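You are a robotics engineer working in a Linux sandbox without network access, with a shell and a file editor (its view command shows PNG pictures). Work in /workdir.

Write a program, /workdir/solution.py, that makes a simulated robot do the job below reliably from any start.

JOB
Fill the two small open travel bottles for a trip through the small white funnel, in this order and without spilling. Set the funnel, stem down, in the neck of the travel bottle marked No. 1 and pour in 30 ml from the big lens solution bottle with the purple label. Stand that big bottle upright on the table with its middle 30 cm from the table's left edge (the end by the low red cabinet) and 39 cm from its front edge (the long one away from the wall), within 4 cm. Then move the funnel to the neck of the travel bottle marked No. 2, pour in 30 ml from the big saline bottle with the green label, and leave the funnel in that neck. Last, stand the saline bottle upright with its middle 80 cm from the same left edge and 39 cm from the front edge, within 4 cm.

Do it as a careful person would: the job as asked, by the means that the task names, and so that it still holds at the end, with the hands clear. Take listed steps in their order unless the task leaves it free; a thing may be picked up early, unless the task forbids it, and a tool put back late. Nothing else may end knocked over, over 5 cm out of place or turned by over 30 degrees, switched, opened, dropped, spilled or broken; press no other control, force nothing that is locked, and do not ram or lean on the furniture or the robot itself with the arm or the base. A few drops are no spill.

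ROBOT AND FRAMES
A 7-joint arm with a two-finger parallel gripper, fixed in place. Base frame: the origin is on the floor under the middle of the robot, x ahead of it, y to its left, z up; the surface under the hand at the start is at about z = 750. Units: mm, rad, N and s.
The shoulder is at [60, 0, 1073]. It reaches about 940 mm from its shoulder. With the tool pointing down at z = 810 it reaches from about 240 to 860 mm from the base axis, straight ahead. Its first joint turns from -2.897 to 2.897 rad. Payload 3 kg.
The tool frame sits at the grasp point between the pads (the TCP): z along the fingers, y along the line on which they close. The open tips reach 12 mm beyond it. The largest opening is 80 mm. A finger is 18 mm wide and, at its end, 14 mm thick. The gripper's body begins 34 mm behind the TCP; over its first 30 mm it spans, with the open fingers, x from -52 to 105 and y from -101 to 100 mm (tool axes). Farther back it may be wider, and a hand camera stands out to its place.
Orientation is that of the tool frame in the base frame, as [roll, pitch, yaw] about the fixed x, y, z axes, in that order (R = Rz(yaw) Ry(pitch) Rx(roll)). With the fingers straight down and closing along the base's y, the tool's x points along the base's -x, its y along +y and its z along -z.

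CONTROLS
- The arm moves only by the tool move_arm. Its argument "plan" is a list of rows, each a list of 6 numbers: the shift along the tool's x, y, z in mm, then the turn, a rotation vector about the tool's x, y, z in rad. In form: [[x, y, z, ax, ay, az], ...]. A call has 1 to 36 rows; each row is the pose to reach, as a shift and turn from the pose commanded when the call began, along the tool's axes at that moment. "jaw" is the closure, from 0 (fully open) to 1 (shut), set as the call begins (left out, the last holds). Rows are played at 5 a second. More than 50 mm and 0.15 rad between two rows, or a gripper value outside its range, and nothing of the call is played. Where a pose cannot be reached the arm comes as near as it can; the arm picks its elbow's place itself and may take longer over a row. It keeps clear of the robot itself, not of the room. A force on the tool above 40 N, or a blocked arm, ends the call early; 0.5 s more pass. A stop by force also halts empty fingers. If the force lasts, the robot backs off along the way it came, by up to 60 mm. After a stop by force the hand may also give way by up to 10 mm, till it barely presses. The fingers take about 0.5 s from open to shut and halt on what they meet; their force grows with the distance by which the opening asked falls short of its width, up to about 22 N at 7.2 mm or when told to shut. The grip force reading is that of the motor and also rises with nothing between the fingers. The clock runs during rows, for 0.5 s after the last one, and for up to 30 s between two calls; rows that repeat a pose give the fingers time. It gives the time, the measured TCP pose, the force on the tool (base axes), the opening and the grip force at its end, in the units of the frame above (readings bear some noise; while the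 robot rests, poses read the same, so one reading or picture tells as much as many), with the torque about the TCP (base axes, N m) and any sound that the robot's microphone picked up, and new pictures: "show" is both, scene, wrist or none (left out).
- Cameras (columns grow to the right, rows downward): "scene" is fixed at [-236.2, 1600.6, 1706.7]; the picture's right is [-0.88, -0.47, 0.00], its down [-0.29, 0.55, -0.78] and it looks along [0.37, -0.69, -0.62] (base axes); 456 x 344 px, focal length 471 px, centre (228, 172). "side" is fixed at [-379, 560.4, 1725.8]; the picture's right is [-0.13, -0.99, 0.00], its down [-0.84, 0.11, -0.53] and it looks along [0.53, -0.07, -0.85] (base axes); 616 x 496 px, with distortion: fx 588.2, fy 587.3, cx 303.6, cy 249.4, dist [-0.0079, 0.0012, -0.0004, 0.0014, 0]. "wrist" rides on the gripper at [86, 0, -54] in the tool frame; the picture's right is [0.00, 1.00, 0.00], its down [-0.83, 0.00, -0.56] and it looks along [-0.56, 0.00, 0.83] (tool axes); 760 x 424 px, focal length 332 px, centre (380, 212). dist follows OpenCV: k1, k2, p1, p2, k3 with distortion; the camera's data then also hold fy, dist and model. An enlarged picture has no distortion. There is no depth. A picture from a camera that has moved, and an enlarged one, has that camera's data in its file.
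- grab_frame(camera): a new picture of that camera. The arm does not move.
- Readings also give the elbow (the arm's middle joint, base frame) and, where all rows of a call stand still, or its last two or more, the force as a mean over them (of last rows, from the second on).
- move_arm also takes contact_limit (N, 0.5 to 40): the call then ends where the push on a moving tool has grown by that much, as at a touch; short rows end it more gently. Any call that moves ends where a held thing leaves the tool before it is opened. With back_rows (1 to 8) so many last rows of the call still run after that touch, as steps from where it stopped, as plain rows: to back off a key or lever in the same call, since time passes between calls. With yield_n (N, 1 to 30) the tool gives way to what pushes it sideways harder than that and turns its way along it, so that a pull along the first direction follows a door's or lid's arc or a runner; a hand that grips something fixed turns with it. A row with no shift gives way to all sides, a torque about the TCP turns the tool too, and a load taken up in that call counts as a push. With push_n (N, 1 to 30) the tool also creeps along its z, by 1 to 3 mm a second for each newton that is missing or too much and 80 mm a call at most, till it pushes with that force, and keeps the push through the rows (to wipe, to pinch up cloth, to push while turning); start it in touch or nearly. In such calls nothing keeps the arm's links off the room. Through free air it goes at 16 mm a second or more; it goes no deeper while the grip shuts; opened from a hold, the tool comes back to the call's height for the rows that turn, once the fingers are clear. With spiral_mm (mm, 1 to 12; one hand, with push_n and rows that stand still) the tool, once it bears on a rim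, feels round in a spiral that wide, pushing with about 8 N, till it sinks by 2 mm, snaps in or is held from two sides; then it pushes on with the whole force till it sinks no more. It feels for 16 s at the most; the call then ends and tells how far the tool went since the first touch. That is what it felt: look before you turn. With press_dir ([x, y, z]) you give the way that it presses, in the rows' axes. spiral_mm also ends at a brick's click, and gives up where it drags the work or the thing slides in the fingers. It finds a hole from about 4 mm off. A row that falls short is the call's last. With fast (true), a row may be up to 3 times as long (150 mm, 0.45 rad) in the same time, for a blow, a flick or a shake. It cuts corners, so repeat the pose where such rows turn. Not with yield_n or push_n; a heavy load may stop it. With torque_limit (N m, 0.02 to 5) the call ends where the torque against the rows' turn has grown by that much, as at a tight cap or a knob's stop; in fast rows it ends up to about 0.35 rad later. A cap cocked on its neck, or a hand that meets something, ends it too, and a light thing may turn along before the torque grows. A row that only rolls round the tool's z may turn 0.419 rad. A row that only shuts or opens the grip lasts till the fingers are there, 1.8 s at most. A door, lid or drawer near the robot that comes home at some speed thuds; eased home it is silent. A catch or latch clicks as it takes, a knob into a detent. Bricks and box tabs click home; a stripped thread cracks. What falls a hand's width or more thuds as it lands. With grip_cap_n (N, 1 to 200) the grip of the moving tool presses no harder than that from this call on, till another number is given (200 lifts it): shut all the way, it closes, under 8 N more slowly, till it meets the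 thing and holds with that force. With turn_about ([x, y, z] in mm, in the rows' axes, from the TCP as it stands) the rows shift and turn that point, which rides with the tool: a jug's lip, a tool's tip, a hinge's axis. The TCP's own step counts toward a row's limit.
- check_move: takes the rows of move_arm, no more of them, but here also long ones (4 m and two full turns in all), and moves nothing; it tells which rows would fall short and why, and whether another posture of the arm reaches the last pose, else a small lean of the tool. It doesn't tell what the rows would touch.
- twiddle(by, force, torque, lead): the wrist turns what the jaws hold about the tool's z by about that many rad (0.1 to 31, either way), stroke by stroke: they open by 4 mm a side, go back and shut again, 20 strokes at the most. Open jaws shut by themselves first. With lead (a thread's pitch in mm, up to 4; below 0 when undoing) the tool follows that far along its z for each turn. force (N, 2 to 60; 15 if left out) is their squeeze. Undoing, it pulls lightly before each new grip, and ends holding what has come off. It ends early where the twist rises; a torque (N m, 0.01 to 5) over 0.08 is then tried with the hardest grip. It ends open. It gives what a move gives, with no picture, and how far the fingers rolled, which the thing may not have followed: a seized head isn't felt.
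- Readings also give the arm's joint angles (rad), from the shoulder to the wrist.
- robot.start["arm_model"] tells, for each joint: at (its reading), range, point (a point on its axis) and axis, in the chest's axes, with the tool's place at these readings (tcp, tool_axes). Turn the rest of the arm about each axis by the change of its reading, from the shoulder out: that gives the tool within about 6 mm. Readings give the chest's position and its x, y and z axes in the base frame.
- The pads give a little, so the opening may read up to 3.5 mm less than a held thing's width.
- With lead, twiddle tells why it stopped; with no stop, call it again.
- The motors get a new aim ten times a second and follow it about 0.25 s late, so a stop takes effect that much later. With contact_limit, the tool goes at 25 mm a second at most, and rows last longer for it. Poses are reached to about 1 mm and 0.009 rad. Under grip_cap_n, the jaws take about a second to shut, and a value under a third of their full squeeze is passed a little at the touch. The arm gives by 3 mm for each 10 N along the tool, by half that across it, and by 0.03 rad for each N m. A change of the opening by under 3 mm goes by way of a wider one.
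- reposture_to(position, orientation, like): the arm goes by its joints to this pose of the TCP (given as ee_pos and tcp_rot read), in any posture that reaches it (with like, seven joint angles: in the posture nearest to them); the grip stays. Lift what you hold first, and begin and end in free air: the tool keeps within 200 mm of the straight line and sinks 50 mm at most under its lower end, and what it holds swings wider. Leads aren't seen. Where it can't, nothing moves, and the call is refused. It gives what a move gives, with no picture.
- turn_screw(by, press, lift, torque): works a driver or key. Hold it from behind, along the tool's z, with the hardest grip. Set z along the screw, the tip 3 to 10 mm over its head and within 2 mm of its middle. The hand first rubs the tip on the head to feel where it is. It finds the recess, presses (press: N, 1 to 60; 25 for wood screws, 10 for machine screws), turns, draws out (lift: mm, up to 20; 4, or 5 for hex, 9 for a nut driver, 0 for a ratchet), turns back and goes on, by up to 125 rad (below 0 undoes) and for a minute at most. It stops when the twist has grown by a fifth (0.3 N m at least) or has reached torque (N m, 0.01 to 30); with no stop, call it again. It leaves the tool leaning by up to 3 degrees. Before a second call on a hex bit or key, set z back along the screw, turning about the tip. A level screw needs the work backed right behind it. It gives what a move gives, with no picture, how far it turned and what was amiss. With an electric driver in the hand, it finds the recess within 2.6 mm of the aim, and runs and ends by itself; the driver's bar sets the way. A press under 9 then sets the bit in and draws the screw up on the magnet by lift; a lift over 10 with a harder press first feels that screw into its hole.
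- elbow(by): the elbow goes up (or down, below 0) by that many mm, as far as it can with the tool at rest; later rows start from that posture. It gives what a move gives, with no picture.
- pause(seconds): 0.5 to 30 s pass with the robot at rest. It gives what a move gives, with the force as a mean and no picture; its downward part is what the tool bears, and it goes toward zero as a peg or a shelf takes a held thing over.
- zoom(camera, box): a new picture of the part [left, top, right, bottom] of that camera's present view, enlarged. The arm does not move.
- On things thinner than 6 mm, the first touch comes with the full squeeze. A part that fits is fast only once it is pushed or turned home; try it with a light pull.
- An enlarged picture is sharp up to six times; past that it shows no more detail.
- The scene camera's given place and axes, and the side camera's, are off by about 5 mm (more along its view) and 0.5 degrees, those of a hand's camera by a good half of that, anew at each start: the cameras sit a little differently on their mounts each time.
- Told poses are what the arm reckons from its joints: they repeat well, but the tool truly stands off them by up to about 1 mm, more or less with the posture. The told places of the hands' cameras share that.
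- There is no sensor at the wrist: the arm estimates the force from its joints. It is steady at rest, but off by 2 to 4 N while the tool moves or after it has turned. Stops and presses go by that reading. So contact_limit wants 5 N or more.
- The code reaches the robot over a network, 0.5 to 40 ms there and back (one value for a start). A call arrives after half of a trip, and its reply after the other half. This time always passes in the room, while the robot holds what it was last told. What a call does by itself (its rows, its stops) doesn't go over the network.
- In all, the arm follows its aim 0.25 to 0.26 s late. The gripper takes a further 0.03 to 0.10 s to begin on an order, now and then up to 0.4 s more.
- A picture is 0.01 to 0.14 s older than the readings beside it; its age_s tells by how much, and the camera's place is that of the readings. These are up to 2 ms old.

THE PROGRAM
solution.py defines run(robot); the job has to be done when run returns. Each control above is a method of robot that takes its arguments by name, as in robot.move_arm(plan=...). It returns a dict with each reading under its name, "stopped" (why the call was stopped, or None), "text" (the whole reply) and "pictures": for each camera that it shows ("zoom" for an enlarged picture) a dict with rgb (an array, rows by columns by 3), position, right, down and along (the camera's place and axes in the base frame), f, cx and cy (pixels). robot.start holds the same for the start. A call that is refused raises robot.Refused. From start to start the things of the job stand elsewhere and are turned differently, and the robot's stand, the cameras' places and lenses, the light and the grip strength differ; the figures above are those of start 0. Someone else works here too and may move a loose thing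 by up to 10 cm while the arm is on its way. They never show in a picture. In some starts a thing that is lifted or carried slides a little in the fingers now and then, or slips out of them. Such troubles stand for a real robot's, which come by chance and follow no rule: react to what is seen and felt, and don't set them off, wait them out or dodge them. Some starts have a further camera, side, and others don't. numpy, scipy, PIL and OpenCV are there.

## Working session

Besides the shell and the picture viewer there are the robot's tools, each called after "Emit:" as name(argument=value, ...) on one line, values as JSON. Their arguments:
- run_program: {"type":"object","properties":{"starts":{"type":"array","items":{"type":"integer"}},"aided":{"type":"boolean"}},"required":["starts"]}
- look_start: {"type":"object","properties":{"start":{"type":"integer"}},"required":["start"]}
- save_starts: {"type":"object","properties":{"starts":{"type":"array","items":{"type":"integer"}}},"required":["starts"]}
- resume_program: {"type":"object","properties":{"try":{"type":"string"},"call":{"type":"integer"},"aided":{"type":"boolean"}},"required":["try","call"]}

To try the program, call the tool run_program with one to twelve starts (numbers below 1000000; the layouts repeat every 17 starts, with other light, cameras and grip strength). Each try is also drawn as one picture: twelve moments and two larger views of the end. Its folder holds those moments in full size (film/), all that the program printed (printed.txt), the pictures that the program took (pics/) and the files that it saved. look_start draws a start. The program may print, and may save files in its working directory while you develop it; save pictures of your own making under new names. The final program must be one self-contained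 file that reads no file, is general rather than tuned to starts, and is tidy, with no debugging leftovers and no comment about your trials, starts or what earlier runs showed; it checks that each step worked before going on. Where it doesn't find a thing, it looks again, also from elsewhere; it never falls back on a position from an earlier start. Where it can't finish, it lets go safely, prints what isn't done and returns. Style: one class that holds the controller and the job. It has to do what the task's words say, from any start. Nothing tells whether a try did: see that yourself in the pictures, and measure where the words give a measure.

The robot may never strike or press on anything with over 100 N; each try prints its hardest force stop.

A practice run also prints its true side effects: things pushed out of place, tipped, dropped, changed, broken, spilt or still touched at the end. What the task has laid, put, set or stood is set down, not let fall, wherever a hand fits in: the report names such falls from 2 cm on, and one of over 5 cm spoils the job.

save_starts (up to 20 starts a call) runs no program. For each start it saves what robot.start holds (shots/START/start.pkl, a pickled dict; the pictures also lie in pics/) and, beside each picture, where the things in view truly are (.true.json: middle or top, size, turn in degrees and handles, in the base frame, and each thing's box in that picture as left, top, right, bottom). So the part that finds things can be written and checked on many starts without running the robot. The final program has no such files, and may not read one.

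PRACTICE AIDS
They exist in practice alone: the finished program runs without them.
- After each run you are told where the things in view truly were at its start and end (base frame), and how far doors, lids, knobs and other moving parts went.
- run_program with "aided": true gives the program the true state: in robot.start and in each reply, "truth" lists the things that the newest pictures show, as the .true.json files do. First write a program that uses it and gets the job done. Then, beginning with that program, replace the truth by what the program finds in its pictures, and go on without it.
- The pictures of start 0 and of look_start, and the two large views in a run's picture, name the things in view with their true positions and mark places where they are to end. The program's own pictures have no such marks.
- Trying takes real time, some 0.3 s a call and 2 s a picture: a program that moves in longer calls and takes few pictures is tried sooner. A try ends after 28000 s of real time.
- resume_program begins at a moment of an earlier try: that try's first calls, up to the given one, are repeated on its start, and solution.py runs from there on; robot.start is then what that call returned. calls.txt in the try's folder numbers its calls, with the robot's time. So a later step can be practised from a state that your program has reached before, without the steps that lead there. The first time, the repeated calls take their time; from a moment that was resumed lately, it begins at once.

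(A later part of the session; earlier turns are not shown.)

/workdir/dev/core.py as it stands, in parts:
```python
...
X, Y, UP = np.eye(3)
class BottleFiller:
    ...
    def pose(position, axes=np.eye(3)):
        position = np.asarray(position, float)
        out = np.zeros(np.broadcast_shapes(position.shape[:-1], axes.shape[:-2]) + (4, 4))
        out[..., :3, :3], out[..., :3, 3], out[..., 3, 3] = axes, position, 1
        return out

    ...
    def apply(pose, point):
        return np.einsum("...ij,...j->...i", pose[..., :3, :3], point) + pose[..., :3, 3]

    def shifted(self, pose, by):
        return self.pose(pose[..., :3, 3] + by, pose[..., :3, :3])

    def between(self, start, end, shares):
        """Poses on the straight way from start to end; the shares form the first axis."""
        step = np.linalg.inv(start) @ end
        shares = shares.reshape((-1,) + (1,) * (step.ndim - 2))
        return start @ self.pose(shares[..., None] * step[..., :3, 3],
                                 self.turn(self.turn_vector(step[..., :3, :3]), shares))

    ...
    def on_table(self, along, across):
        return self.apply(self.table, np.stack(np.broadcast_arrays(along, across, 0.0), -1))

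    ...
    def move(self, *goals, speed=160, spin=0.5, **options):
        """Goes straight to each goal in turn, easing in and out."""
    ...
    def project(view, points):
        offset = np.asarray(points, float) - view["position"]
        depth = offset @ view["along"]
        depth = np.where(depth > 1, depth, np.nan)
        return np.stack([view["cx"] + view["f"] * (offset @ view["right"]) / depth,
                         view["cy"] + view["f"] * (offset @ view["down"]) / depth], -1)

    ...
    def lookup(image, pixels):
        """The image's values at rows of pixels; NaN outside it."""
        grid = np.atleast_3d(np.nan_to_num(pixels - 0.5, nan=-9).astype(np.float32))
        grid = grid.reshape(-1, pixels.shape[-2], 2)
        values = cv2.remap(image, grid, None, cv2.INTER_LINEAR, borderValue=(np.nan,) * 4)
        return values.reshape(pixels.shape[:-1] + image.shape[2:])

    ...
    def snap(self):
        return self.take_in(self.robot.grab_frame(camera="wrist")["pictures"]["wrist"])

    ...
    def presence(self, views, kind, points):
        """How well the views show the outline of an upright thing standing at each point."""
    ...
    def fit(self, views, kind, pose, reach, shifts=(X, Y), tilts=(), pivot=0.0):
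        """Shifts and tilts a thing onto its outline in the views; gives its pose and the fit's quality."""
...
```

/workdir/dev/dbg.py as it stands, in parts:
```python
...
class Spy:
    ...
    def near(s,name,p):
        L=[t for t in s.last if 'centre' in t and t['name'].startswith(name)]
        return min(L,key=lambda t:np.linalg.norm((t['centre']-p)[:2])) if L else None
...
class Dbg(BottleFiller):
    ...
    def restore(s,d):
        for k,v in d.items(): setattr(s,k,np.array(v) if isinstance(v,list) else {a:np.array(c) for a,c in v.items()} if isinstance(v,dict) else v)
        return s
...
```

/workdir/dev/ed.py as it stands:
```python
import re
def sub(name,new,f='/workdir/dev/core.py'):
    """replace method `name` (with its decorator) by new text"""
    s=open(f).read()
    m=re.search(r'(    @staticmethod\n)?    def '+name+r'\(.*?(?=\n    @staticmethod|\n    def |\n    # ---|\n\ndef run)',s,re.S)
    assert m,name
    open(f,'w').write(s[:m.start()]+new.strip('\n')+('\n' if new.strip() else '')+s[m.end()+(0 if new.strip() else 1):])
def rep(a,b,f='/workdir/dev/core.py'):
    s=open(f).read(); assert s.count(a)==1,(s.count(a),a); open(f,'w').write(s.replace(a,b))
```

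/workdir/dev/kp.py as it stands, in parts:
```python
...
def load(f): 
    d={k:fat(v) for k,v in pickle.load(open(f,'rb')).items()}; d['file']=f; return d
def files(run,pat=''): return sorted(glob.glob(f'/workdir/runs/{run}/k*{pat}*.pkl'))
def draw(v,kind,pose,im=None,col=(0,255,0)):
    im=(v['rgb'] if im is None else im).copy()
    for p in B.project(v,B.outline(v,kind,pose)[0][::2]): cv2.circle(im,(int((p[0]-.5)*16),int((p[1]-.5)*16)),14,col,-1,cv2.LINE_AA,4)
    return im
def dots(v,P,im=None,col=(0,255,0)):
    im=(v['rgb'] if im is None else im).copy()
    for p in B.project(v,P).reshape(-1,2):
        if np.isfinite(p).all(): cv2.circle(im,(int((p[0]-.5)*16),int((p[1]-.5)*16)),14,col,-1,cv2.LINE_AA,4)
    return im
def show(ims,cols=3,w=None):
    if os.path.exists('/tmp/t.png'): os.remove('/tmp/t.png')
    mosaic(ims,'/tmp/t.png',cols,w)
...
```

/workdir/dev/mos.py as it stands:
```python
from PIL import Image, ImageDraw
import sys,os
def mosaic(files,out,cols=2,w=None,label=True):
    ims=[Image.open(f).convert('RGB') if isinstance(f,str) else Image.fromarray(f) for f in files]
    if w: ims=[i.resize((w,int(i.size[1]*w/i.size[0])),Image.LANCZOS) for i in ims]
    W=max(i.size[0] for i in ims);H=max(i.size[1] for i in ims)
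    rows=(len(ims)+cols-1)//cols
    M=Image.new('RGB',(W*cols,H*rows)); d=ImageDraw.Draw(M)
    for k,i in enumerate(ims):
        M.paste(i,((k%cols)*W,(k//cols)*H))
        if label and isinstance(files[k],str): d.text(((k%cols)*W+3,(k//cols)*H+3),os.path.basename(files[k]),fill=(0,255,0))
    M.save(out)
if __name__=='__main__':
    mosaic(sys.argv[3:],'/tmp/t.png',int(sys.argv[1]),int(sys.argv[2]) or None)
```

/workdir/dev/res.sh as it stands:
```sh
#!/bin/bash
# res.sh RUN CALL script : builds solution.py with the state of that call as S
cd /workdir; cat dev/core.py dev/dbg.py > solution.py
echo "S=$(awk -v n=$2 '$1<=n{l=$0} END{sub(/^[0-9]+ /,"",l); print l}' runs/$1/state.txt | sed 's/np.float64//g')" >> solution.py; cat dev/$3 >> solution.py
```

Emit:
run_program(starts=[1,3,21,23,24,25], aided=true)

```text
start 1: the program ran to its end; ended at 446 s after 228 calls; force stops 0; side effects: none; picture: runs/017_start1/film.png
truly, at the start (base frame, mm): small funnel middle [184.0, 467.0, 782.0], turned -45.0 degrees; travel bottle middle [281.0, 612.0, 790.0], turned -79.0 degrees; lens solution bottle middle [104.0, 765.0, 828.0], turned 132.0 degrees; table top [343.0, 739.0, 750.0], turned -45.0 degrees; travel bottle middle [418.0, 497.0, 790.0], turned 115.0 degrees; saline bottle middle [490.0, 336.0, 828.0], turned -127.0 degrees
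truly, at the end (base frame, mm): small funnel middle [418.0, 497.0, 833.0], turned -65.0 degrees; travel bottle middle [281.0, 611.0, 790.0], turned -80.0 degrees; lens solution bottle middle [175.0, 821.0, 828.0], turned 150.0 degrees; table top [343.0, 739.0, 750.0], turned -45.0 degrees; travel bottle middle [418.0, 497.0, 790.0], turned 115.0 degrees; saline bottle middle [528.0, 470.0, 828.0], turned -137.0 degrees; dosing cup middle [184.0, 467.0, 771.0], turned -45.0 degrees; travel bottle cap middle [586.0, 742.0, 761.0], turned -45.0 degrees
truly, parts that move: saline bottle flip lid turns from 0 (shut) to 150 (open) degrees: -0 at the start, -0 to -0 on the way, -0 at the end; lens solution bottle flip lid turns from 0 (shut) to 150 (open) degrees: -0 at the start, -0 to -0 on the way, -0 at the end
filled [29.8 29.7]

start 3: the program ran to its end; ended at 575 s after 338 calls; force stops 0; side effects: none; picture: runs/017_start3/film.png
truly, at the start (base frame, mm): small funnel middle [184.0, 467.0, 782.0], turned -45.0 degrees; travel bottle middle [186.0, 630.0, 790.0], turned 19.0 degrees; lens solution bottle middle [88.0, 682.0, 828.0], turned -45.0 degrees; table top [343.0, 739.0, 750.0], turned -45.0 degrees; travel bottle middle [283.0, 528.0, 790.0], turned 169.0 degrees; saline bottle middle [395.0, 332.0, 828.0], turned 54.0 degrees
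truly, at the end (base frame, mm): small funnel middle [283.0, 528.0, 833.0], turned -102.0 degrees; travel bottle middle [185.0, 631.0, 790.0], turned 19.0 degrees; lens solution bottle middle [174.0, 820.0, 828.0], turned -16.0 degrees; table top [343.0, 739.0, 750.0], turned -45.0 degrees; travel bottle middle [283.0, 528.0, 790.0], turned 168.0 degrees; saline bottle middle [531.0, 467.0, 828.0], turned -1.0 degrees; dosing cup middle [184.0, 467.0, 771.0], turned -45.0 degrees; travel bottle cap middle [533.0, 689.0, 761.0], turned -45.0 degrees; lens solution bottle flip lid middle [434.0, 788.0, 771.0], turned to -0.0 degrees (shut 0.0, open 150.0); travel bottle cap middle [590.0, 632.0, 761.0], turned -45.0 degrees; lens solution bottle cap middle [434.0, 788.0, 759.0], turned -45.0 degrees; saline bottle flip lid middle [378.0, 844.0, 771.0], turned to -0.0 degrees (shut 0.0, open 150.0); saline bottle cap middle [378.0, 844.0, 759.0], turned -45.0 degrees
truly, parts that move: saline bottle flip lid turns from 0 (shut) to 150 (open) degrees: -0 at the start, -0 to -0 on the way, -0 at the end; lens solution bottle flip lid turns from 0 (shut) to 150 (open) degrees: -0 at the start, -0 to -0 on the way, -0 at the end
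filled [29.3 29.7]

start 21: the program ran to its end; ended at 926 s after 502 calls; force stops 0; side effects: funnel is still touched; picture: runs/017_start21/film.png
truly, at the start (base frame, mm): small funnel middle [410.0, 200.0, 782.0], turned -90.0 degrees; travel bottle middle [550.0, 224.0, 790.0], turned -90.0 degrees; lens solution bottle middle [533.0, 489.0, 828.0], turned 121.0 degrees; table top [715.0, 280.0, 750.0], turned -90.0 degrees; travel bottle middle [547.0, 167.0, 790.0], turned -165.0 degrees; saline bottle middle [475.0, 59.0, 828.0], turned -17.0 degrees; dosing cup middle [410.0, 200.0, 771.0], turned -90.0 degrees
truly, at the end (base frame, mm): small funnel middle [415.0, -381.0, 885.0], turned -90.0 degrees; travel bottle middle [550.0, 224.0, 790.0], turned -90.0 degrees; lens solution bottle middle [656.0, 459.0, 828.0], turned 140.0 degrees; table top [715.0, 280.0, 750.0], turned -90.0 degrees; travel bottle middle [547.0, 167.0, 790.0], turned -165.0 degrees; saline bottle middle [475.0, 59.0, 828.0], turned -17.0 degrees; microfibre cloth middle [643.0, -292.0, 753.0], its own corners [[554.0, -210.0, 753.0], [561.0, -376.0, 753.0], [727.0, -372.0, 753.0], [721.0, -206.0, 753.0]], 100% lying open; kitchen scale middle [665.0, -531.0, 759.0], turned -90.0 degrees; lens case cap middle [815.0, -251.0, 783.0], turned -90.0 degrees
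truly, parts that move: lens solution bottle flip lid turns from 0 (shut) to 150 (open) degrees: -0 at the start, -0 to -0 on the way, -0 at the end; saline bottle flip lid turns from 0 (shut) to 150 (open) degrees: -0 at the start, -0 to -0 on the way, -0 at the end
Setback: the funnel's stem does not go into travel bottle No. 2
Setback: the travel bottle No. 2 is not where it was
Setback: the travel bottle No. 2 is not where it was
Setback: the travel bottle No. 2 is not where it was
Setback: the travel bottle No. 2 is not where it was
Setback: the travel bottle No. 2 is not where it was
Setback: the travel bottle No. 2 is not where it was
Setback: the travel bottle No. 2 is not where it was
Setback: the travel bottle No. 2 is not where it was
Setback: the travel bottle No. 2 is not where it was
Setback: the travel bottle No. 2 is not where it was
Setback: the travel bottle No. 2 is not where it was
Setback: the travel bottle No. 2 is not where it was
Setback: the travel bottle No. 2 is not where it was
Not done: travel bottle No. 2 has 0 of its 30 ml; the saline bottle is not at its place; the funnel is not in travel bottle No. 2
filled [30.9  0. ]

start 23: the program ran to its end; ended at 668 s after 352 calls; force stops 0; side effects: none; picture: runs/017_start23/film.png
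truly, at the start (base frame, mm): small funnel middle [219.0, 431.0, 782.0], turned -45.0 degrees; travel bottle middle [354.0, 480.0, 790.0], turned 123.0 degrees; lens solution bottle middle [177.0, 639.0, 828.0], turned -126.0 degrees; table top [378.0, 704.0, 750.0], turned -45.0 degrees; travel bottle middle [467.0, 363.0, 790.0], turned 30.0 degrees; saline bottle middle [588.0, 197.0, 828.0], turned 64.0 degrees
truly, at the end (base frame, mm): small funnel middle [467.0, 363.0, 833.0], turned -90.0 degrees; travel bottle middle [355.0, 481.0, 790.0], turned 130.0 degrees; lens solution bottle middle [216.0, 784.0, 828.0], turned -84.0 degrees; table top [378.0, 704.0, 750.0], turned -45.0 degrees; travel bottle middle [467.0, 363.0, 790.0], turned 30.0 degrees; saline bottle middle [568.0, 429.0, 828.0], turned 132.0 degrees; dosing cup middle [219.0, 431.0, 771.0], turned -45.0 degrees; travel bottle cap middle [578.0, 663.0, 761.0], turned -45.0 degrees; travel bottle cap middle [634.0, 606.0, 761.0], turned -45.0 degrees; lens solution bottle flip lid middle [478.0, 762.0, 771.0], turned to -0.0 degrees (shut 0.0, open 150.0); lens solution bottle cap middle [479.0, 762.0, 759.0], turned -45.0 degrees; saline bottle flip lid middle [422.0, 818.0, 771.0], turned to -0.0 degrees (shut 0.0, open 150.0)
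truly, parts that move: saline bottle flip lid turns from 0 (shut) to 150 (open) degrees: -0 at the start, -0 to -0 on the way, -0 at the end; lens solution bottle flip lid turns from 0 (shut) to 150 (open) degrees: -0 at the start, -0 to -0 on the way, -0 at the end; kitchen scale tare button slides from 0 (shut) to 2 (open) mm: -0 at the start, -0 to -0 on the way, -0 at the end
Setback: the lens solution bottle has slid too far in the fingers
Setback: the lens solution bottle is not where it was
filled [29.6 30.6]

start 24: the program ran to its end; ended at 544 s after 309 calls; force stops 0; side effects: none; picture: runs/017_start24/film.png
truly, at the start (base frame, mm): small funnel middle [184.0, 467.0, 782.0], turned -45.0 degrees; travel bottle middle [336.0, 523.0, 790.0], turned -3.0 degrees; lens solution bottle middle [213.0, 603.0, 828.0], turned 114.0 degrees; table top [343.0, 739.0, 750.0], turned -45.0 degrees; travel bottle middle [413.0, 432.0, 790.0], turned 90.0 degrees; saline bottle middle [447.0, 312.0, 828.0], turned 155.0 degrees; dosing cup middle [184.0, 467.0, 771.0], turned -45.0 degrees
truly, at the end (base frame, mm): small funnel middle [413.0, 432.0, 836.0], turned -108.0 degrees; travel bottle middle [335.0, 523.0, 790.0], turned -3.0 degrees; lens solution bottle middle [179.0, 820.0, 828.0], turned 176.0 degrees; table top [343.0, 739.0, 750.0], turned -45.0 degrees; travel bottle middle [413.0, 432.0, 790.0], turned 90.0 degrees; saline bottle middle [533.0, 465.0, 828.0], turned 120.0 degrees; dosing cup middle [184.0, 467.0, 771.0], turned -45.0 degrees; lens solution bottle flip lid middle [490.0, 782.0, 771.0], turned to -0.0 degrees (shut 0.0, open 150.0); travel bottle cap middle [589.0, 683.0, 761.0], turned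 -45.0 degrees; lens solution bottle cap middle [490.0, 782.0, 759.0], turned -45.0 degrees; travel bottle cap middle [646.0, 627.0, 761.0], turned -45.0 degrees; saline bottle flip lid middle [434.0, 839.0, 771.0], turned to -0.0 degrees (shut 0.0, open 150.0); saline bottle cap middle [434.0, 839.0, 759.0], turned -45.0 degrees
truly, parts that move: saline bottle flip lid turns from 0 (shut) to 150 (open) degrees: -0 at the start, -0 to -0 on the way, -0 at the end; lens solution bottle flip lid turns from 0 (shut) to 150 (open) degrees: -0 at the start, -0 to -0 on the way, -0 at the end
filled [31.  31.5]

start 25: the program ran to its end; ended at 660 s after 336 calls; force stops 0; side effects: none; picture: runs/017_start25/film.png
truly, at the start (base frame, mm): small funnel middle [219.0, 431.0, 782.0], turned -45.0 degrees; travel bottle middle [345.0, 557.0, 790.0], turned -58.0 degrees; lens solution bottle middle [221.0, 640.0, 828.0], turned -67.0 degrees; table top [378.0, 704.0, 750.0], turned -45.0 degrees; travel bottle middle [420.0, 458.0, 790.0], turned -50.0 degrees; saline bottle middle [455.0, 358.0, 828.0], turned -168.0 degrees; dosing cup middle [219.0, 431.0, 771.0], turned -45.0 degrees
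truly, at the end (base frame, mm): small funnel middle [420.0, 458.0, 833.0], turned -18.0 degrees; travel bottle middle [345.0, 558.0, 790.0], turned -59.0 degrees; lens solution bottle middle [214.0, 783.0, 828.0], turned -30.0 degrees; table top [378.0, 704.0, 750.0], turned -45.0 degrees; travel bottle middle [420.0, 458.0, 790.0], turned -48.0 degrees; saline bottle middle [567.0, 432.0, 828.0], turned 145.0 degrees; dosing cup middle [219.0, 431.0, 771.0], turned -45.0 degrees; travel bottle cap middle [620.0, 705.0, 761.0], turned -45.0 degrees
truly, parts that move: saline bottle flip lid turns from 0 (shut) to 150 (open) degrees: -0 at the start, -0 to -0 on the way, -0 at the end; lens solution bottle flip lid turns from 0 (shut) to 150 (open) degrees: -0 at the start, -0 to -0 on the way, -0 at the end
Setback: the saline bottle has slid too far in the fingers
filled [29.7 29.3]
```

```bash
cd /workdir; L=runs/017_start21/log.txt; n=$(grep -n "FILL" $L | tail -1 | cut -d: -f1); tail -n +$n $L | grep -v -E "truth small funnel|^ *(File|self|~|\^|raise|if |Trace)|^$" | cut -c1-135 | grep -v "fit funnel" | sed -n 8,52p
```

```text
[154 299s] fit big 1 q 0.48 moved [10.8 -2.4 -0.7] tilt 17.5 | err [ 8.4 -1.8 -0.5] 0
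[154 299s] fit big 1 q 0.49 moved [16.1 -6.6 -1.4] tilt 3.4 | err [-1.1 -0.2 -0.4] 0
[156 301s]   truth lens solution bottle [655. 452. 844.] yaw 139.0 tilt 1
[156 301s] fit big 1 q 0.64 moved [1. 1. 0.] tilt 0.3 | err [-1.1  0.5 -0.1] 1
[156 301s] fit big 1 q 0.64 moved [-7.   2.8 -0.9] tilt 0.6 | err [-1.   0.6 -0.1] 1
[156 301s] fit big 1 q 0.64 moved [ 9.6 -0.9  0.1] tilt 0.3 | err [-1.1  0.5 -0.1] 1
[156 301s] fit big 1 q 0.57 moved [-18.5   5.3  -3.7] tilt 1.3 | err [-1.1  0.7  0.1] 1
[156 301s] fit big 1 q 0.54 moved [17.1 -4.4 -1.3] tilt 3.1 | err [-1.9  0.5 -0. ] 1
[157 306s] STOP move_arm stopped in row 16: the force on the tool changed by as much as was asked; the commanded pose now lies on the r
[158 306s]   truth lens solution bottle [655. 453. 829.] yaw 139.0 tilt 1
[158 306s] fit big 1 q 0.67 moved [ 0.2 -0.2 -0. ] tilt 0.3 | err [-0.5 -0.3 -0.3] 1
[158 306s] fit big 1 q 0.66 moved [-7.5  1.5 -1. ] tilt 0.7 | err [-0.3 -0.3 -0.3] 1
[158 306s] fit big 1 q 0.67 moved [ 8.9 -2.   0.1] tilt 0.3 | err [-0.5 -0.3 -0.3] 1
[158 306s] fit big 1 q 0.52 moved [ 9.5  1.3 -0.9] tilt 16.7 | err [ 7.8 -1.2 -0.3] 1
[158 306s] fit big 1 q 0.67 moved [21.4 -4.8 -1.3] tilt 0.2 | err [-0.6 -0.3 -0.2] 1
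[159 308s] grip 80 79.6 0.1 at [649.4 454.2 838.8] [-0.7, 0.4, 1.0]
[162 312s]   truth lens solution bottle [656. 459. 828.] yaw 140.0 tilt 0
[162 312s] fit big 1 q 0.67 moved [2.  6.5 0. ] tilt 0.0 | err [0.1 0.  0.3] 0
[162 312s] best take the funnel 159 feasible 156 min 0.46
[168 326s] grip 0 49.9 4.6 at [549.8 224.1 857.7] [2.6, -0.5, 3.2]
[169 327s] grip 0 47.1 41.3 at [549.8 224.1 857.7] [2.8, -0.4, 3.3]
[171 330s] fit small 1 q 0.54 moved [ 0.9 -0.5 -3.5] tilt 0.0 | err [-0.1 -0.   0.3] 0
[173 332s] best carry the funnel 48 feasible 42 min 1.80
[177 337s] fit small 1 q 0.59 moved [-0.6  0.3  0. ] tilt 0.0 | err [-0.6  0.2 -0.2] 0
[185 343s] fit mouth 2 q 0.79 moved [ 0.5 -0.5  0.8] tilt 0.0 | err [-0.  -0.3  0.6] 0
[187 344s] ENTER False [-0.2 -0.2 11.8]
[189 346s] fit small 1 q 0.57 moved [ 0.2 -0.1  0. ] tilt 0.0 | err [-0.3  0.1 -0.2] 0
[197 352s] fit mouth 2 q 0.77 moved [ 0.1 -0.1  0.2] tilt 0.0 | err [-0.3 -0.   0. ] 0
[199 354s] ENTER False [ 0.9 -0.2 12.3]
[201 355s] fit small 1 q 0.57 moved [ 0.1 -0.1  0. ] tilt 0.0 | err [-0.2 -0.  -0.2] 0
[209 361s] fit mouth 2 q 0.75 moved [-0.  -0.3  0.6] tilt 0.0 | err [-0.2 -0.3  0.4] 0
[215 368s] ENTER False [ 0.8  0.1 -4.1]
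[217 370s] fit small 1 q 0.52 moved [0.3 0.1 0. ] tilt 0.0 | err [ 0.1  0.1 -0.2] 0
[225 376s] fit mouth 2 q 0.79 moved [-0.   0.   0.3] tilt 0.0 | err [0.1 0.1 0.1] 0
[229 380s] ENTER False [0.1 0.2 2.8]
[231 382s] fit small 1 q 0.57 moved [-0.2  0.4  0. ] tilt 0.0 | err [-0.   0.5 -0.2] 0
[239 388s] fit mouth 2 q 0.78 moved [ 0.  -0.5  0.4] tilt 0.0 | err [0.  0.  0.2] 0
[241 389s] ENTER False [ 0.2  0.3 12.7]
[243 391s] fit small 1 q 0.57 moved [ 0.1 -0.2  0. ] tilt 0.0 | err [ 0.1  0.3 -0.2] 0
[251 396s] fit mouth 2 q 0.77 moved [-0.3 -0.1 -0. ] tilt 0.0 | err [-0.2  0.3 -0.2] 0
[255 401s] ENTER False [ 0.5 -0.8  3.3]
[257 403s] fit small 1 q 0.56 moved [-0.1  0.2  0. ] tilt 0.0 | err [-0.   0.6 -0.2] 0
[265 408s] fit mouth 2 q 0.74 moved [ 0.  -0.8  0.8] tilt 0.0 | err [ 0.  -0.3  0.6] 0
[269 412s] ENTER False [0.4 0.  3.4]
[271 414s] fit small 1 q 0.58 moved [ 0.  -0.3  0. ] tilt 0.0 | err [ 0.   0.2 -0.2] 0
```

```bash
cd /workdir; L=runs/017_start21/log.txt; awk -F'[[ ]' '$2>=177 && $2<=215' $L | grep -E "fit funnel|ENTER" | cut -c1-120; grep -A3 -m2 FOUND $L | cut -c1-250 | grep FOUND; grep FOUND $L | tail -2 | cut -c1-250;  grep -B3 -m3 "SETBACK" $L | cut -c1-130 | tail -5; cd dev; ./py <<'E'
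from kp import *
ims=[];seen=set()
for f in files('017_start21','fit_'):
    d=pickle.load(open(f,'rb'))
    if 177<=d['n']<=199 and d['n'] not in seen:
        seen.add(d['n']); d=load(f); ims.append(draw(d['view'],f.split('_')[-1][:-4],d['after'])[:,170:590])
show(ims[:8],4,380)
E
```

```text
[180 339s] fit funnel 1 q 0.70 moved [ 0.3 -0.2 -0.1] tilt 1.6 | err [-0.7  0.9 -0.3] 1
[183 341s] fit funnel 1 q 0.70 moved [ 0.  -0.1  0. ] tilt 1.6 | err [-0.2  0.7 -1. ] 1
[185 343s] fit funnel 1 q 0.60 moved [ 0.  -0.3  0.2] tilt 1.8 | err [-0.6 -0.   0.1] 1
[185 343s] fit funnel 1 q 0.60 moved [-0.   5.3 -0.3] tilt 1.6 | err [-0.6  0.2 -0.1] 1
[185 343s] fit funnel 1 q 0.58 moved [-0.9  3.7 -3.3] tilt 4.1 | err [-0.8  6.5 -3.2] 1
[185 343s] fit funnel 1 q 0.51 moved [-0.2 15.2 -4.8] tilt 2.5 | err [-0.5  2.5 -3.2] 1
[185 343s] fit funnel 1 q 0.59 moved [-0.9 -3.8 -4.7] tilt 4.5 | err [-0.9  6.8 -3.3] 1
[187 344s] fit funnel 1 q 0.54 moved [-0.2  0.1  0. ] tilt 0.3 | err [-0.2  0.6 -1.1] 1
[187 344s] fit funnel 1 q 0.51 moved [0.  1.4 1.5] tilt 2.4 | err [ 0.  -2.2  0.5] 1
[187 344s] fit funnel 1 q 0.56 moved [-1.   4.2 -3.2] tilt 6.1 | err [-0.5  7.2 -4.1] 1
[187 344s] fit funnel 1 q 0.45 moved [-0.3 13.1 -4.3] tilt 3.1 | err [-0.1  1.9 -4.1] 1
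[187 344s] fit funnel 1 q 0.53 moved [-0.9 -5.9 -4.2] tilt 4.7 | err [-0.5  5.6 -3.5] 1
[187 344s] ENTER False [-0.2 -0.2 11.8]
[192 348s] fit funnel 1 q 0.69 moved [ 0.  -0.1  0.1] tilt 0.4 | err [-0.4  0.9 -0.5] 1
[192 348s] fit funnel 1 q 0.62 moved [-0.   7.2 -3.1] tilt 1.1 | err [-0.2  3.3 -3.5] 1
[192 348s] fit funnel 1 q 0.69 moved [-0.  -5.3 -0.3] tilt 0.3 | err [-0.4  1.  -0.5] 1
[192 348s] fit funnel 1 q 0.62 moved [-0.1 15.3 -4.5] tilt 1.0 | err [-0.2  3.4 -3.6] 1
[192 348s] fit funnel 1 q 0.59 moved [-0.7 -4.3 -4.5] tilt 5.5 | err [-0.5  7.2 -3.3] 1
[195 350s] fit funnel 1 q 0.71 moved [-0.1  0.3 -0.1] tilt 0.4 | err [-0.9  0.4 -1.1] 1
[197 352s] fit funnel 1 q 0.59 moved [-0.1 -0.3  0.1] tilt 0.3 | err [-0.6  0.1 -0.4] 1
[197 352s] fit funnel 1 q 0.51 moved [-0.2  7.5 -3.2] tilt 1.0 | err [-0.6  2.8 -3.6] 1
[197 352s] fit funnel 1 q 0.59 moved [-0.9  3.5 -3.1] tilt 5.7 | err [-0.9  6.6 -3.4] 1
[197 352s] fit funnel 1 q 0.43 moved [-3.4 16.4 -5.5] tilt 4.1 | err [-2.1  3.9 -4.8] 1
[197 352s] fit funnel 1 q 0.59 moved [-0.8 -4.1 -4.8] tilt 5.9 | err [-0.8  6.8 -3.5] 1
[199 354s] fit funnel 1 q 0.53 moved [ 0.  -0.3  0.2] tilt 0.4 | err [-0.4  0.6 -0. ] 1
[199 354s] fit funnel 1 q 0.43 moved [-0.   4.9 -3.1] tilt 3.4 | err [-0.3  1.9 -3.1] 1
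[199 354s] fit funnel 1 q 0.55 moved [-0.8  3.3 -3. ] tilt 5.2 | err [-0.6  6.8 -3. ] 1
[199 354s] fit funnel 1 q 0.43 moved [-0.1 12.9 -4.4] tilt 3.3 | err [-0.3  2.  -3.2] 1
[199 354s] fit funnel 1 q 0.56 moved [-0.8 -4.3 -4.6] tilt 5.4 | err [-0.6  7.  -3.1] 1
[199 354s] ENTER False [ 0.9 -0.2 12.3]
[204 357s] fit funnel 1 q 0.69 moved [ 0.  -0.4  0.2] tilt 0.4 | err [-0.5 -0.3 -0.1] 1
[204 357s] fit funnel 1 q 0.62 moved [ 0.1  7.1 -3.1] tilt 1.2 | err [-0.3  2.2 -3.1] 1
[204 357s] fit funnel 1 q 0.69 moved [ 0.1 -5.4 -0.3] tilt 0.2 | err [-0.5 -0.1 -0.2] 1
[204 357s] fit funnel 1 q 0.62 moved [ 0.  15.1 -4.4] tilt 1.1 | err [-0.3  2.3 -3.2] 1
[204 357s] fit funnel 1 q 0.64 moved [ 0.1 -9.6 -3.2] tilt 2.1 | err [-0.4  2.5 -1.5] 1
[207 359s] fit funnel 1 q 0.70 moved [-0.   0.1 -0. ] tilt 0.2 | err [-0.3  0.  -0.5] 1
[209 361s] fit funnel 1 q 0.59 moved [-0.1  0.2 -0.1] tilt 0.1 | err [-0.8  0.9 -0.6] 1
[209 361s] fit funnel 1 q 0.52 moved [-0.3  7.7 -3.3] tilt 0.8 | err [-0.8  3.4 -3.6] 1
[209 361s] fit funnel 1 q 0.58 moved [-0.9  2.9 -3.2] tilt 4.9 | err [-1.   6.6 -3.4] 1
[209 361s] fit funnel 1 q 0.52 moved [-0.3 15.6 -4.6] tilt 0.9 | err [-0.8  3.4 -3.7] 1
[209 361s] fit funnel 1 q 0.59 moved [-0.8 -4.7 -4.6] tilt 5.2 | err [-1.   6.7 -3.3] 1
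[211 362s] fit funnel 1 q 0.61 moved [ 0.1 -0.6  0.3] tilt 0.5 | err [-0.7  6.  -3.9] 4
[211 362s] fit funnel 1 q 0.59 moved [ 0.7 -2.2  3.3] tilt 5.4 | err [-0.5  1.1 -1.2] 4
[211 362s] fit funnel 1 q 0.62 moved [ 0.2 -7.4 -0.1] tilt 1.1 | err [-0.7  5.1 -3.6] 4
[211 362s] fit funnel 1 q 0.40 moved [ 1.6 -3.3  1.5] tilt 17.1 | err [ 0.  -3.  -3.2] 4
[211 362s] fit funnel 1 q 0.55 moved [  1.4 -14.7  -2.4] tilt 1.5 | err [-0.1  5.8 -3.8] 4
[213 365s] fit funnel 1 q 0.62 moved [ 0.  -1.   0.4] tilt 0.7 | err [-0.4  5.8 -4.2] 4
[213 365s] fit funnel 1 q 0.60 moved [ 0.7 -2.3  3.5] tilt 5.2 | err [-0.2  1.  -1.4] 4
[213 365s] fit funnel 1 q 0.62 moved [ 0.  -5.9 -0.5] tilt 0.3 | err [-0.4  6.3 -4.4] 4
[213 365s] fit funnel 1 q 0.45 moved [1.  0.9 0.9] tilt 12.8 | err [ 0.1 -0.7 -3.7] 4
[213 365s] fit funnel 1 q 0.53 moved [  1.4 -14.9  -2.4] tilt 1.5 | err [ 0.2  5.8 -4.1] 4
[215 368s] ENTER False [ 0.8  0.1 -4.1]
[20 44s] FOUND True {'funnl': [552.0, 145.0, 4.0], 'cupp': [552.0, 145.0, 0.0], 'lense': [263.0, 269.0, 0.0], 'salie': [693.0, 210.0, 0.0], 'trav1': [529.0, 285.0, 0.0], 'trav2': [585.0, 282.0, 0.0]}
[306 458s] FOUND True {'cupp': [552.0, 145.0, 0.0], 'salie': [693.0, 210.0, 0.0], 'trav1': [528.0, 285.0, 0.0], 'trav2': [1130.0, 148.0, 0.0], 'lense': [293.0, 392.0, 0.0]}
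[482 875s] FOUND True {'cupp': [552.0, 145.0, 0.0], 'salie': [693.0, 210.0, 0.0], 'trav1': [528.0, 286.0, 0.0], 'trav2': [1133.0, 147.0, 0.0], 'lense': [293.0, 392.0, 0.0]}
[498 913s] FOUND True {'cupp': [552.0, 145.0, 0.0], 'salie': [693.0, 210.0, 0.0], 'trav1': [528.0, 286.0, 0.0], 'trav2': [1134.0, 149.0, 0.0], 'lense': [293.0, 392.0, 0.0]}
--
[322 496s] FOUND True {'cupp': [552.0, 145.0, 0.0], 'salie': [693.0, 210.0, 0.0], 'trav1': [528.0, 285.0, 0.0], 'trav2': [1128.0, 
[322 496s] best carry the funnel 48 feasible 24 min 2.81
[326 509s] fit small 1 q 0.01 moved [-1.9  4.8  0. ] tilt 0.0 | err [-135.4 -538.7   -0.2] 0
[326 509s] SETBACK Traceback (most recent call last):
```

View /tmp/t.png

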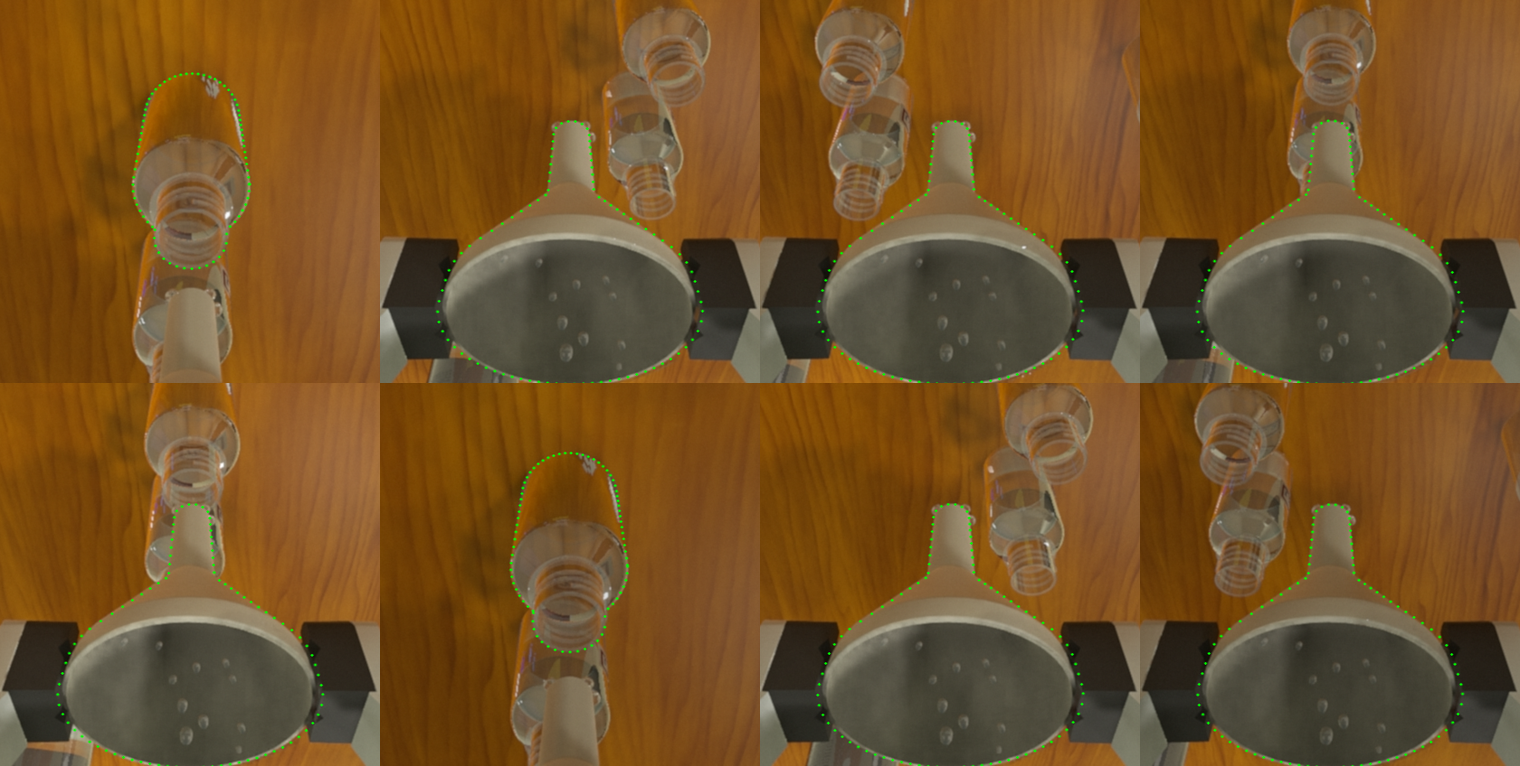

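```bash
cd /workdir/dev; ./py <<'E'
from kp import *
d=load(files('017_start21','over')[1]); B.table=d['table']; V=d['views']
grid=B.on_table(np.arange(80,1200,4),np.arange(20,560,4)[:,None])
sc=B.presence(V,'small',grid); 
for u,v in ((528,285),(585,282),(1130,148)):
    m=np.linalg.norm(grid-B.on_table(u,v),axis=-1)<8; print(u,v,sc[m].max(),[round(float(B.presence([w],'small',grid)[m].max()),2) for w in V],B.fit(V,'small',B.pose(B.on_table(u,v)),5)[1])
ims=[dots(v,np.array([B.on_table(585,282),B.on_table(1130,148)])[:,None]+np.arange(0,80,8)[:,None]*UP) for v in V]
show(ims,3,500)
E
```

```text
528 285 0.5232247246636285 [0.0, 0.51, 0.62, 0.27, 0.46] 0.4742616344540287
585 282 0.40470965877994075 [0.0, 0.22, 0.49, 0.24, 0.45] 0.4559122534884543
1130 148 0.42929646463105176 [0.43, 0.0, 0.0, 0.0, 0.0] 0.4952496427470709
```

View /tmp/t.png

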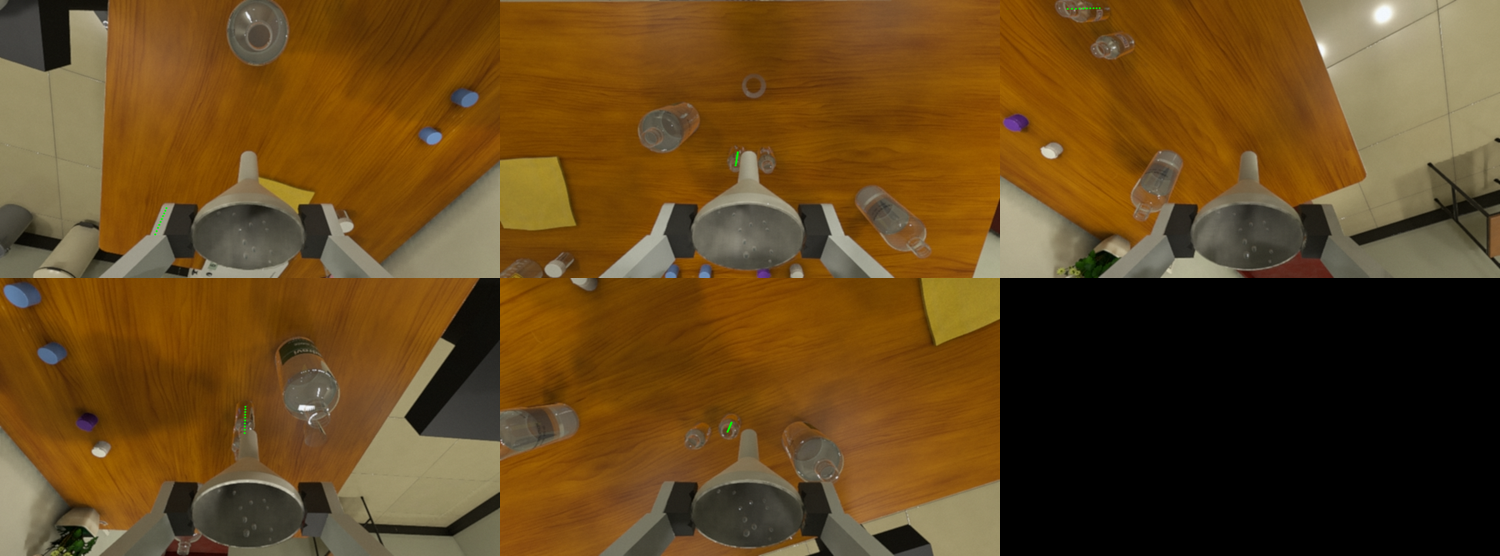

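```bash
cd /workdir/dev; ./py <<'E'
from kp import *
ims=[]
for run in ('017_start1','017_start3','017_start21','017_start23','017_start24','017_start25'):
    k=0
    for f in files(run,'fit_funnel'):
        d=pickle.load(open(f,'rb'))
        if d['held']=='funnel' and d['q']>.69 and d['after'][2,3]>860:
            d=load(f); v=d['view']; P=d['after']; k+=1
            if k not in(2,): continue
            c=B.apply(np.linalg.inv(P),v['position']); a0=np.arctan2(c[1],c[0])
            R=np.arange(21,28,.05); out=[]
            for a in np.radians((0,30,60,90,120,150,180)):
                e=[]
                for sg in (1,-1):
                    A=a0+sg*a+np.linspace(-.1,.1,7)[:,None]
                    pts=B.apply(P,np.stack([R*np.cos(A),R*np.sin(A),56+0*R*A],-1))
                    b=B.lookup(v['blue'],B.project(v,pts)).mean(0); g=gaussian_filter1d(b,3,order=1)
                    e.append((R[np.nanargmax(np.nan_to_num(g))],np.nanmax(np.nan_to_num(g))*7.5))
                out.append('%.2f(%.2f)'%tuple(np.mean(e,0)))
            print(run,'q %.2f'%d['q'],*out)
            if len(ims)<2: ims.append(cv2.resize(draw(v,'funnel',P)[200:424,200:560],None,fx=2,fy=2,interpolation=cv2.INTER_CUBIC))
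show(ims,2)
E
```

```text
Traceback (most recent call last):
  File "/workdir/dev/_t.py", line 22, in <module>
    show(ims,2)
    ~~~~^^^^^^^
  File "/workdir/dev/kp.py", line 25, in show
    mosaic(ims,'/tmp/t.png',cols,w)
    ~~~~~~^^^^^^^^^^^^^^^^^^^^^^^^^
  File "/workdir/dev/mos.py", line 6, in mosaic
    W=max(i.size[0] for i in ims);H=max(i.size[1] for i in ims)
ValueError: max() iterable argument is empty
```

```bash
cd /workdir/dev; sed -i "s/>860/>835/" _t.py; python _t.py
```

```text
017_start1 q 0.69 25.40(0.11) 24.65(0.03) 24.10(0.09) 24.55(0.14) 24.00(0.34) 24.73(0.23) 22.05(0.01)
017_start3 q 0.77 25.20(0.47) 25.30(0.14) 25.25(0.09) 24.35(0.03) 24.08(0.18) 24.78(0.23) 22.20(0.01)
017_start21 q 0.77 25.55(0.26) 25.03(0.28) 24.05(0.16) 23.75(0.01) 25.40(0.12) 24.83(0.12) 23.50(0.00)
017_start23 q 0.77 25.55(0.64) 25.00(0.43) 24.10(0.32) 24.38(0.03) 24.28(0.09) 24.33(0.06) 22.95(0.01)
017_start24 q 0.84 24.80(0.57) 24.55(0.43) 24.10(0.42) 24.00(0.06) 24.30(0.11) 24.80(0.09) 22.50(0.00)
017_start25 q 0.79 25.45(0.35) 24.98(0.38) 24.08(0.38) 24.38(0.08) 24.18(0.10) 25.15(0.07) 23.25(0.00)
```

View /tmp/t.png

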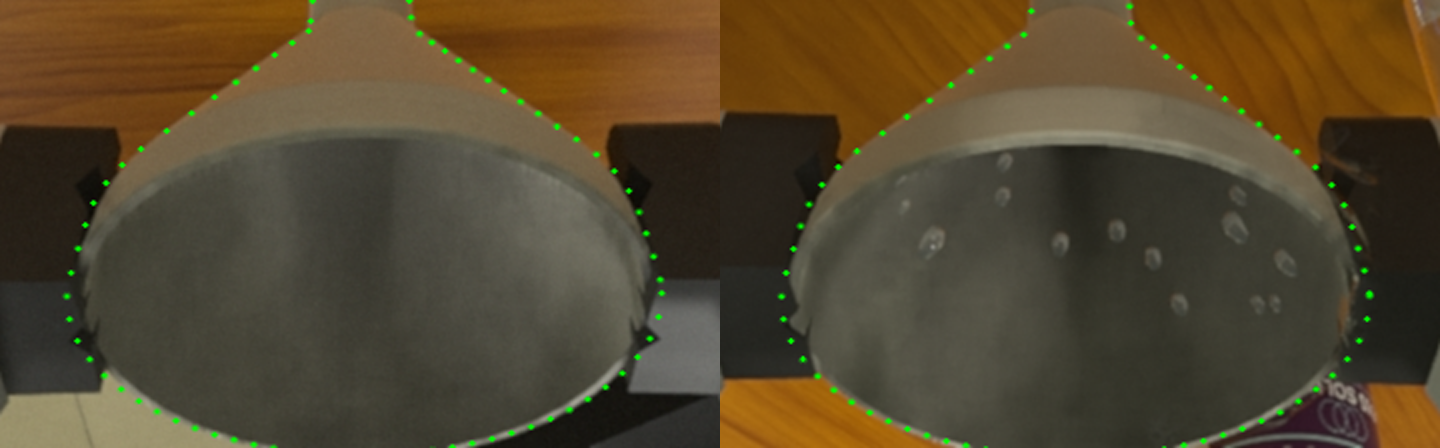

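```bash
cd /workdir/dev; grep -m1 STOP ../runs/017_start21/log.txt | cut -c1-420; for r in ../runs/017_start*; do grep -A12 "grip 80" $r/log.txt | grep "fit big 1 " | grep "tilt 0.0" | cut -c1-70 | sed "s/^/${r##*t} /"; done; cat > e6.py <<'E'
def run(robot):
    spy=Spy(robot); s=Dbg(spy).restore(S); np.set_printoptions(precision=2)
    T=s.tool; print(s.q, s.limits.T)
    goal=s.shifted(T,3*UP-45*T[:3,2])
    for sh in (.15,.3,.5,.75,1):
        s.move(s.between(T,goal,np.array([sh]))[0],speed=50); s.snap()
        print((np.linalg.inv(T)@s.tool)[:3,3],s.q,s.reply['finger_gap'],spy.near('lens sol',T[:3,3])['centre'])
E
./res.sh 017_start21 159 e6.py
```

```text
[157 306s] STOP move_arm stopped in row 16: the force on the tool changed by as much as was asked; the commanded pose now lies on the row's line, as far along as the tool got [-0.6, 0.3, 2.1] 65.6
1 [125 254s] fit big 1 q 0.70 moved [1.6 1.7 0. ] tilt 0.0 | err [ 1.5  
1 [212 415s] fit big 1 q 0.71 moved [-1.3  2.   0. ] tilt 0.0 | err [ 0.
21 [162 312s] fit big 1 q 0.67 moved [2.  6.5 0. ] tilt 0.0 | err [0.1 0.
23 [171 306s] fit big 1 q 0.30 moved [-9.3  0.4  0. ] tilt 0.0 | err [ 6.
23 [191 344s] fit big 1 q 0.75 moved [0.4 0.2 0. ] tilt 0.0 | err [ 1.   
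23 [193 347s] fit big 1 q 0.58 moved [-0.5 -0.4  0. ] tilt 0.0 | err [ 0.
23 [212 386s] fit big 1 q 0.75 moved [0.8 2.3 0. ] tilt 0.0 | err [ 0.4  
23 [336 639s] fit big 1 q 0.72 moved [-0.7  1.3  0. ] tilt 0.0 | err [ 0.
24 [164 319s] fit big 1 q 0.72 moved [0.7 1.8 0. ] tilt 0.0 | err [ 0.8  
24 [293 514s] fit big 1 q 0.81 moved [0.4 0.7 0. ] tilt 0.0 | err [ 0.2  
25 [155 300s] fit big 1 q 0.75 moved [0.5 0.7 0. ] tilt 0.0 | err [-0.   
25 [267 526s] fit big 1 q 0.79 moved [-0.5  1.5  0. ] tilt 0.0 | err [-0.
25 [287 568s] fit big 1 q 0.80 moved [ 0.3 -1.4  0. ] tilt 0.0 | err [-0.
25 [289 571s] fit big 1 q 0.66 moved [0.  0.4 0. ] tilt 0.0 | err [-0.3 -
25 [320 630s] fit big 1 q 0.80 moved [-0.7  0.   0. ] tilt 0.0 | err [-0.
3 [184 304s] fit big 1 q 0.67 moved [-0.9 -0.4  0. ] tilt 0.0 | err [ 2.
3 [322 546s] fit big 1 q 0.66 moved [-0.1  2.3  0. ] tilt 0.0 | err [-0.
```

Emit:
resume_program(try="017_start21", call=159, aided=true)

```text
start 21: the program ran to its end; ended at 314 s after 11 calls; force stops 0; side effects: none; picture: runs/018_start21/film.png
truly, at the start (base frame, mm): small funnel middle [410.0, 200.0, 782.0], turned -90.0 degrees; travel bottle middle [550.0, 224.0, 790.0], turned -90.0 degrees; lens solution bottle middle [533.0, 489.0, 828.0], turned 121.0 degrees; table top [715.0, 280.0, 750.0], turned -90.0 degrees; travel bottle middle [547.0, 167.0, 790.0], turned -165.0 degrees; saline bottle middle [475.0, 59.0, 828.0], turned -17.0 degrees; dosing cup middle [410.0, 200.0, 771.0], turned -90.0 degrees
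truly, at the end (base frame, mm): small funnel middle [550.0, 224.0, 833.0], turned -120.0 degrees; travel bottle middle [550.0, 224.0, 790.0], turned -90.0 degrees; lens solution bottle middle [657.0, 459.0, 828.0], turned 140.0 degrees; table top [715.0, 280.0, 750.0], turned -90.0 degrees; travel bottle middle [547.0, 167.0, 790.0], turned -165.0 degrees; saline bottle middle [475.0, 59.0, 828.0], turned -17.0 degrees; saline bottle flip lid middle [850.0, 304.0, 771.0], turned to -0.0 degrees (shut 0.0, open 150.0); saline bottle cap middle [850.0, 304.0, 759.0], turned -90.0 degrees; dosing cup middle [410.0, 200.0, 771.0], turned -90.0 degrees; lens solution bottle flip lid middle [850.0, 224.0, 771.0], turned to -0.0 degrees (shut 0.0, open 150.0); lens solution bottle cap middle [850.0, 224.0, 759.0], turned -90.0 degrees; artificial flower pot middle [974.0, 594.0, 848.0], turned -90.0 degrees
truly, parts that move: lens solution bottle flip lid turns from 0 (shut) to 150 (open) degrees: -0 at the start, -0 to -0 on the way, -0 at the end; saline bottle flip lid turns from 0 (shut) to 150 (open) degrees: -0 at the start, -0 to -0 on the way, -0 at the end
[ 1.33  1.09 -0.59  1.56 -1.59  0.97 -0.47] [[-2.86 -1.73 -2.86  0.1  -2.86 -0.58 -3.65]
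 [ 2.86  1.73  2.86  3.04  2.86  3.12  2.08]]
[ 0.74  0.35 -6.57] [ 1.35  1.08 -0.59  1.58 -1.59  0.98 -0.47] 79.6 [657.0, 459.0, 828.0]
[  0.46  -0.38 -13.1 ] [ 1.36  1.07 -0.59  1.59 -1.59  0.99 -0.47] 79.6 [657.0, 459.0, 828.0]
[  1.83  -0.28 -23.08] [ 1.38  1.06 -0.58  1.61 -1.58  1.   -0.46] 79.6 [657.0, 459.0, 828.0]
[  2.01   0.43 -33.66] [ 1.39  1.05 -0.58  1.64 -1.58  1.02 -0.46] 79.6 [657.0, 459.0, 828.0]
[  2.87  -0.15 -45.05] [ 1.41  1.03 -0.57  1.66 -1.57  1.03 -0.46] 79.6 [657.0, 459.0, 828.0]
```

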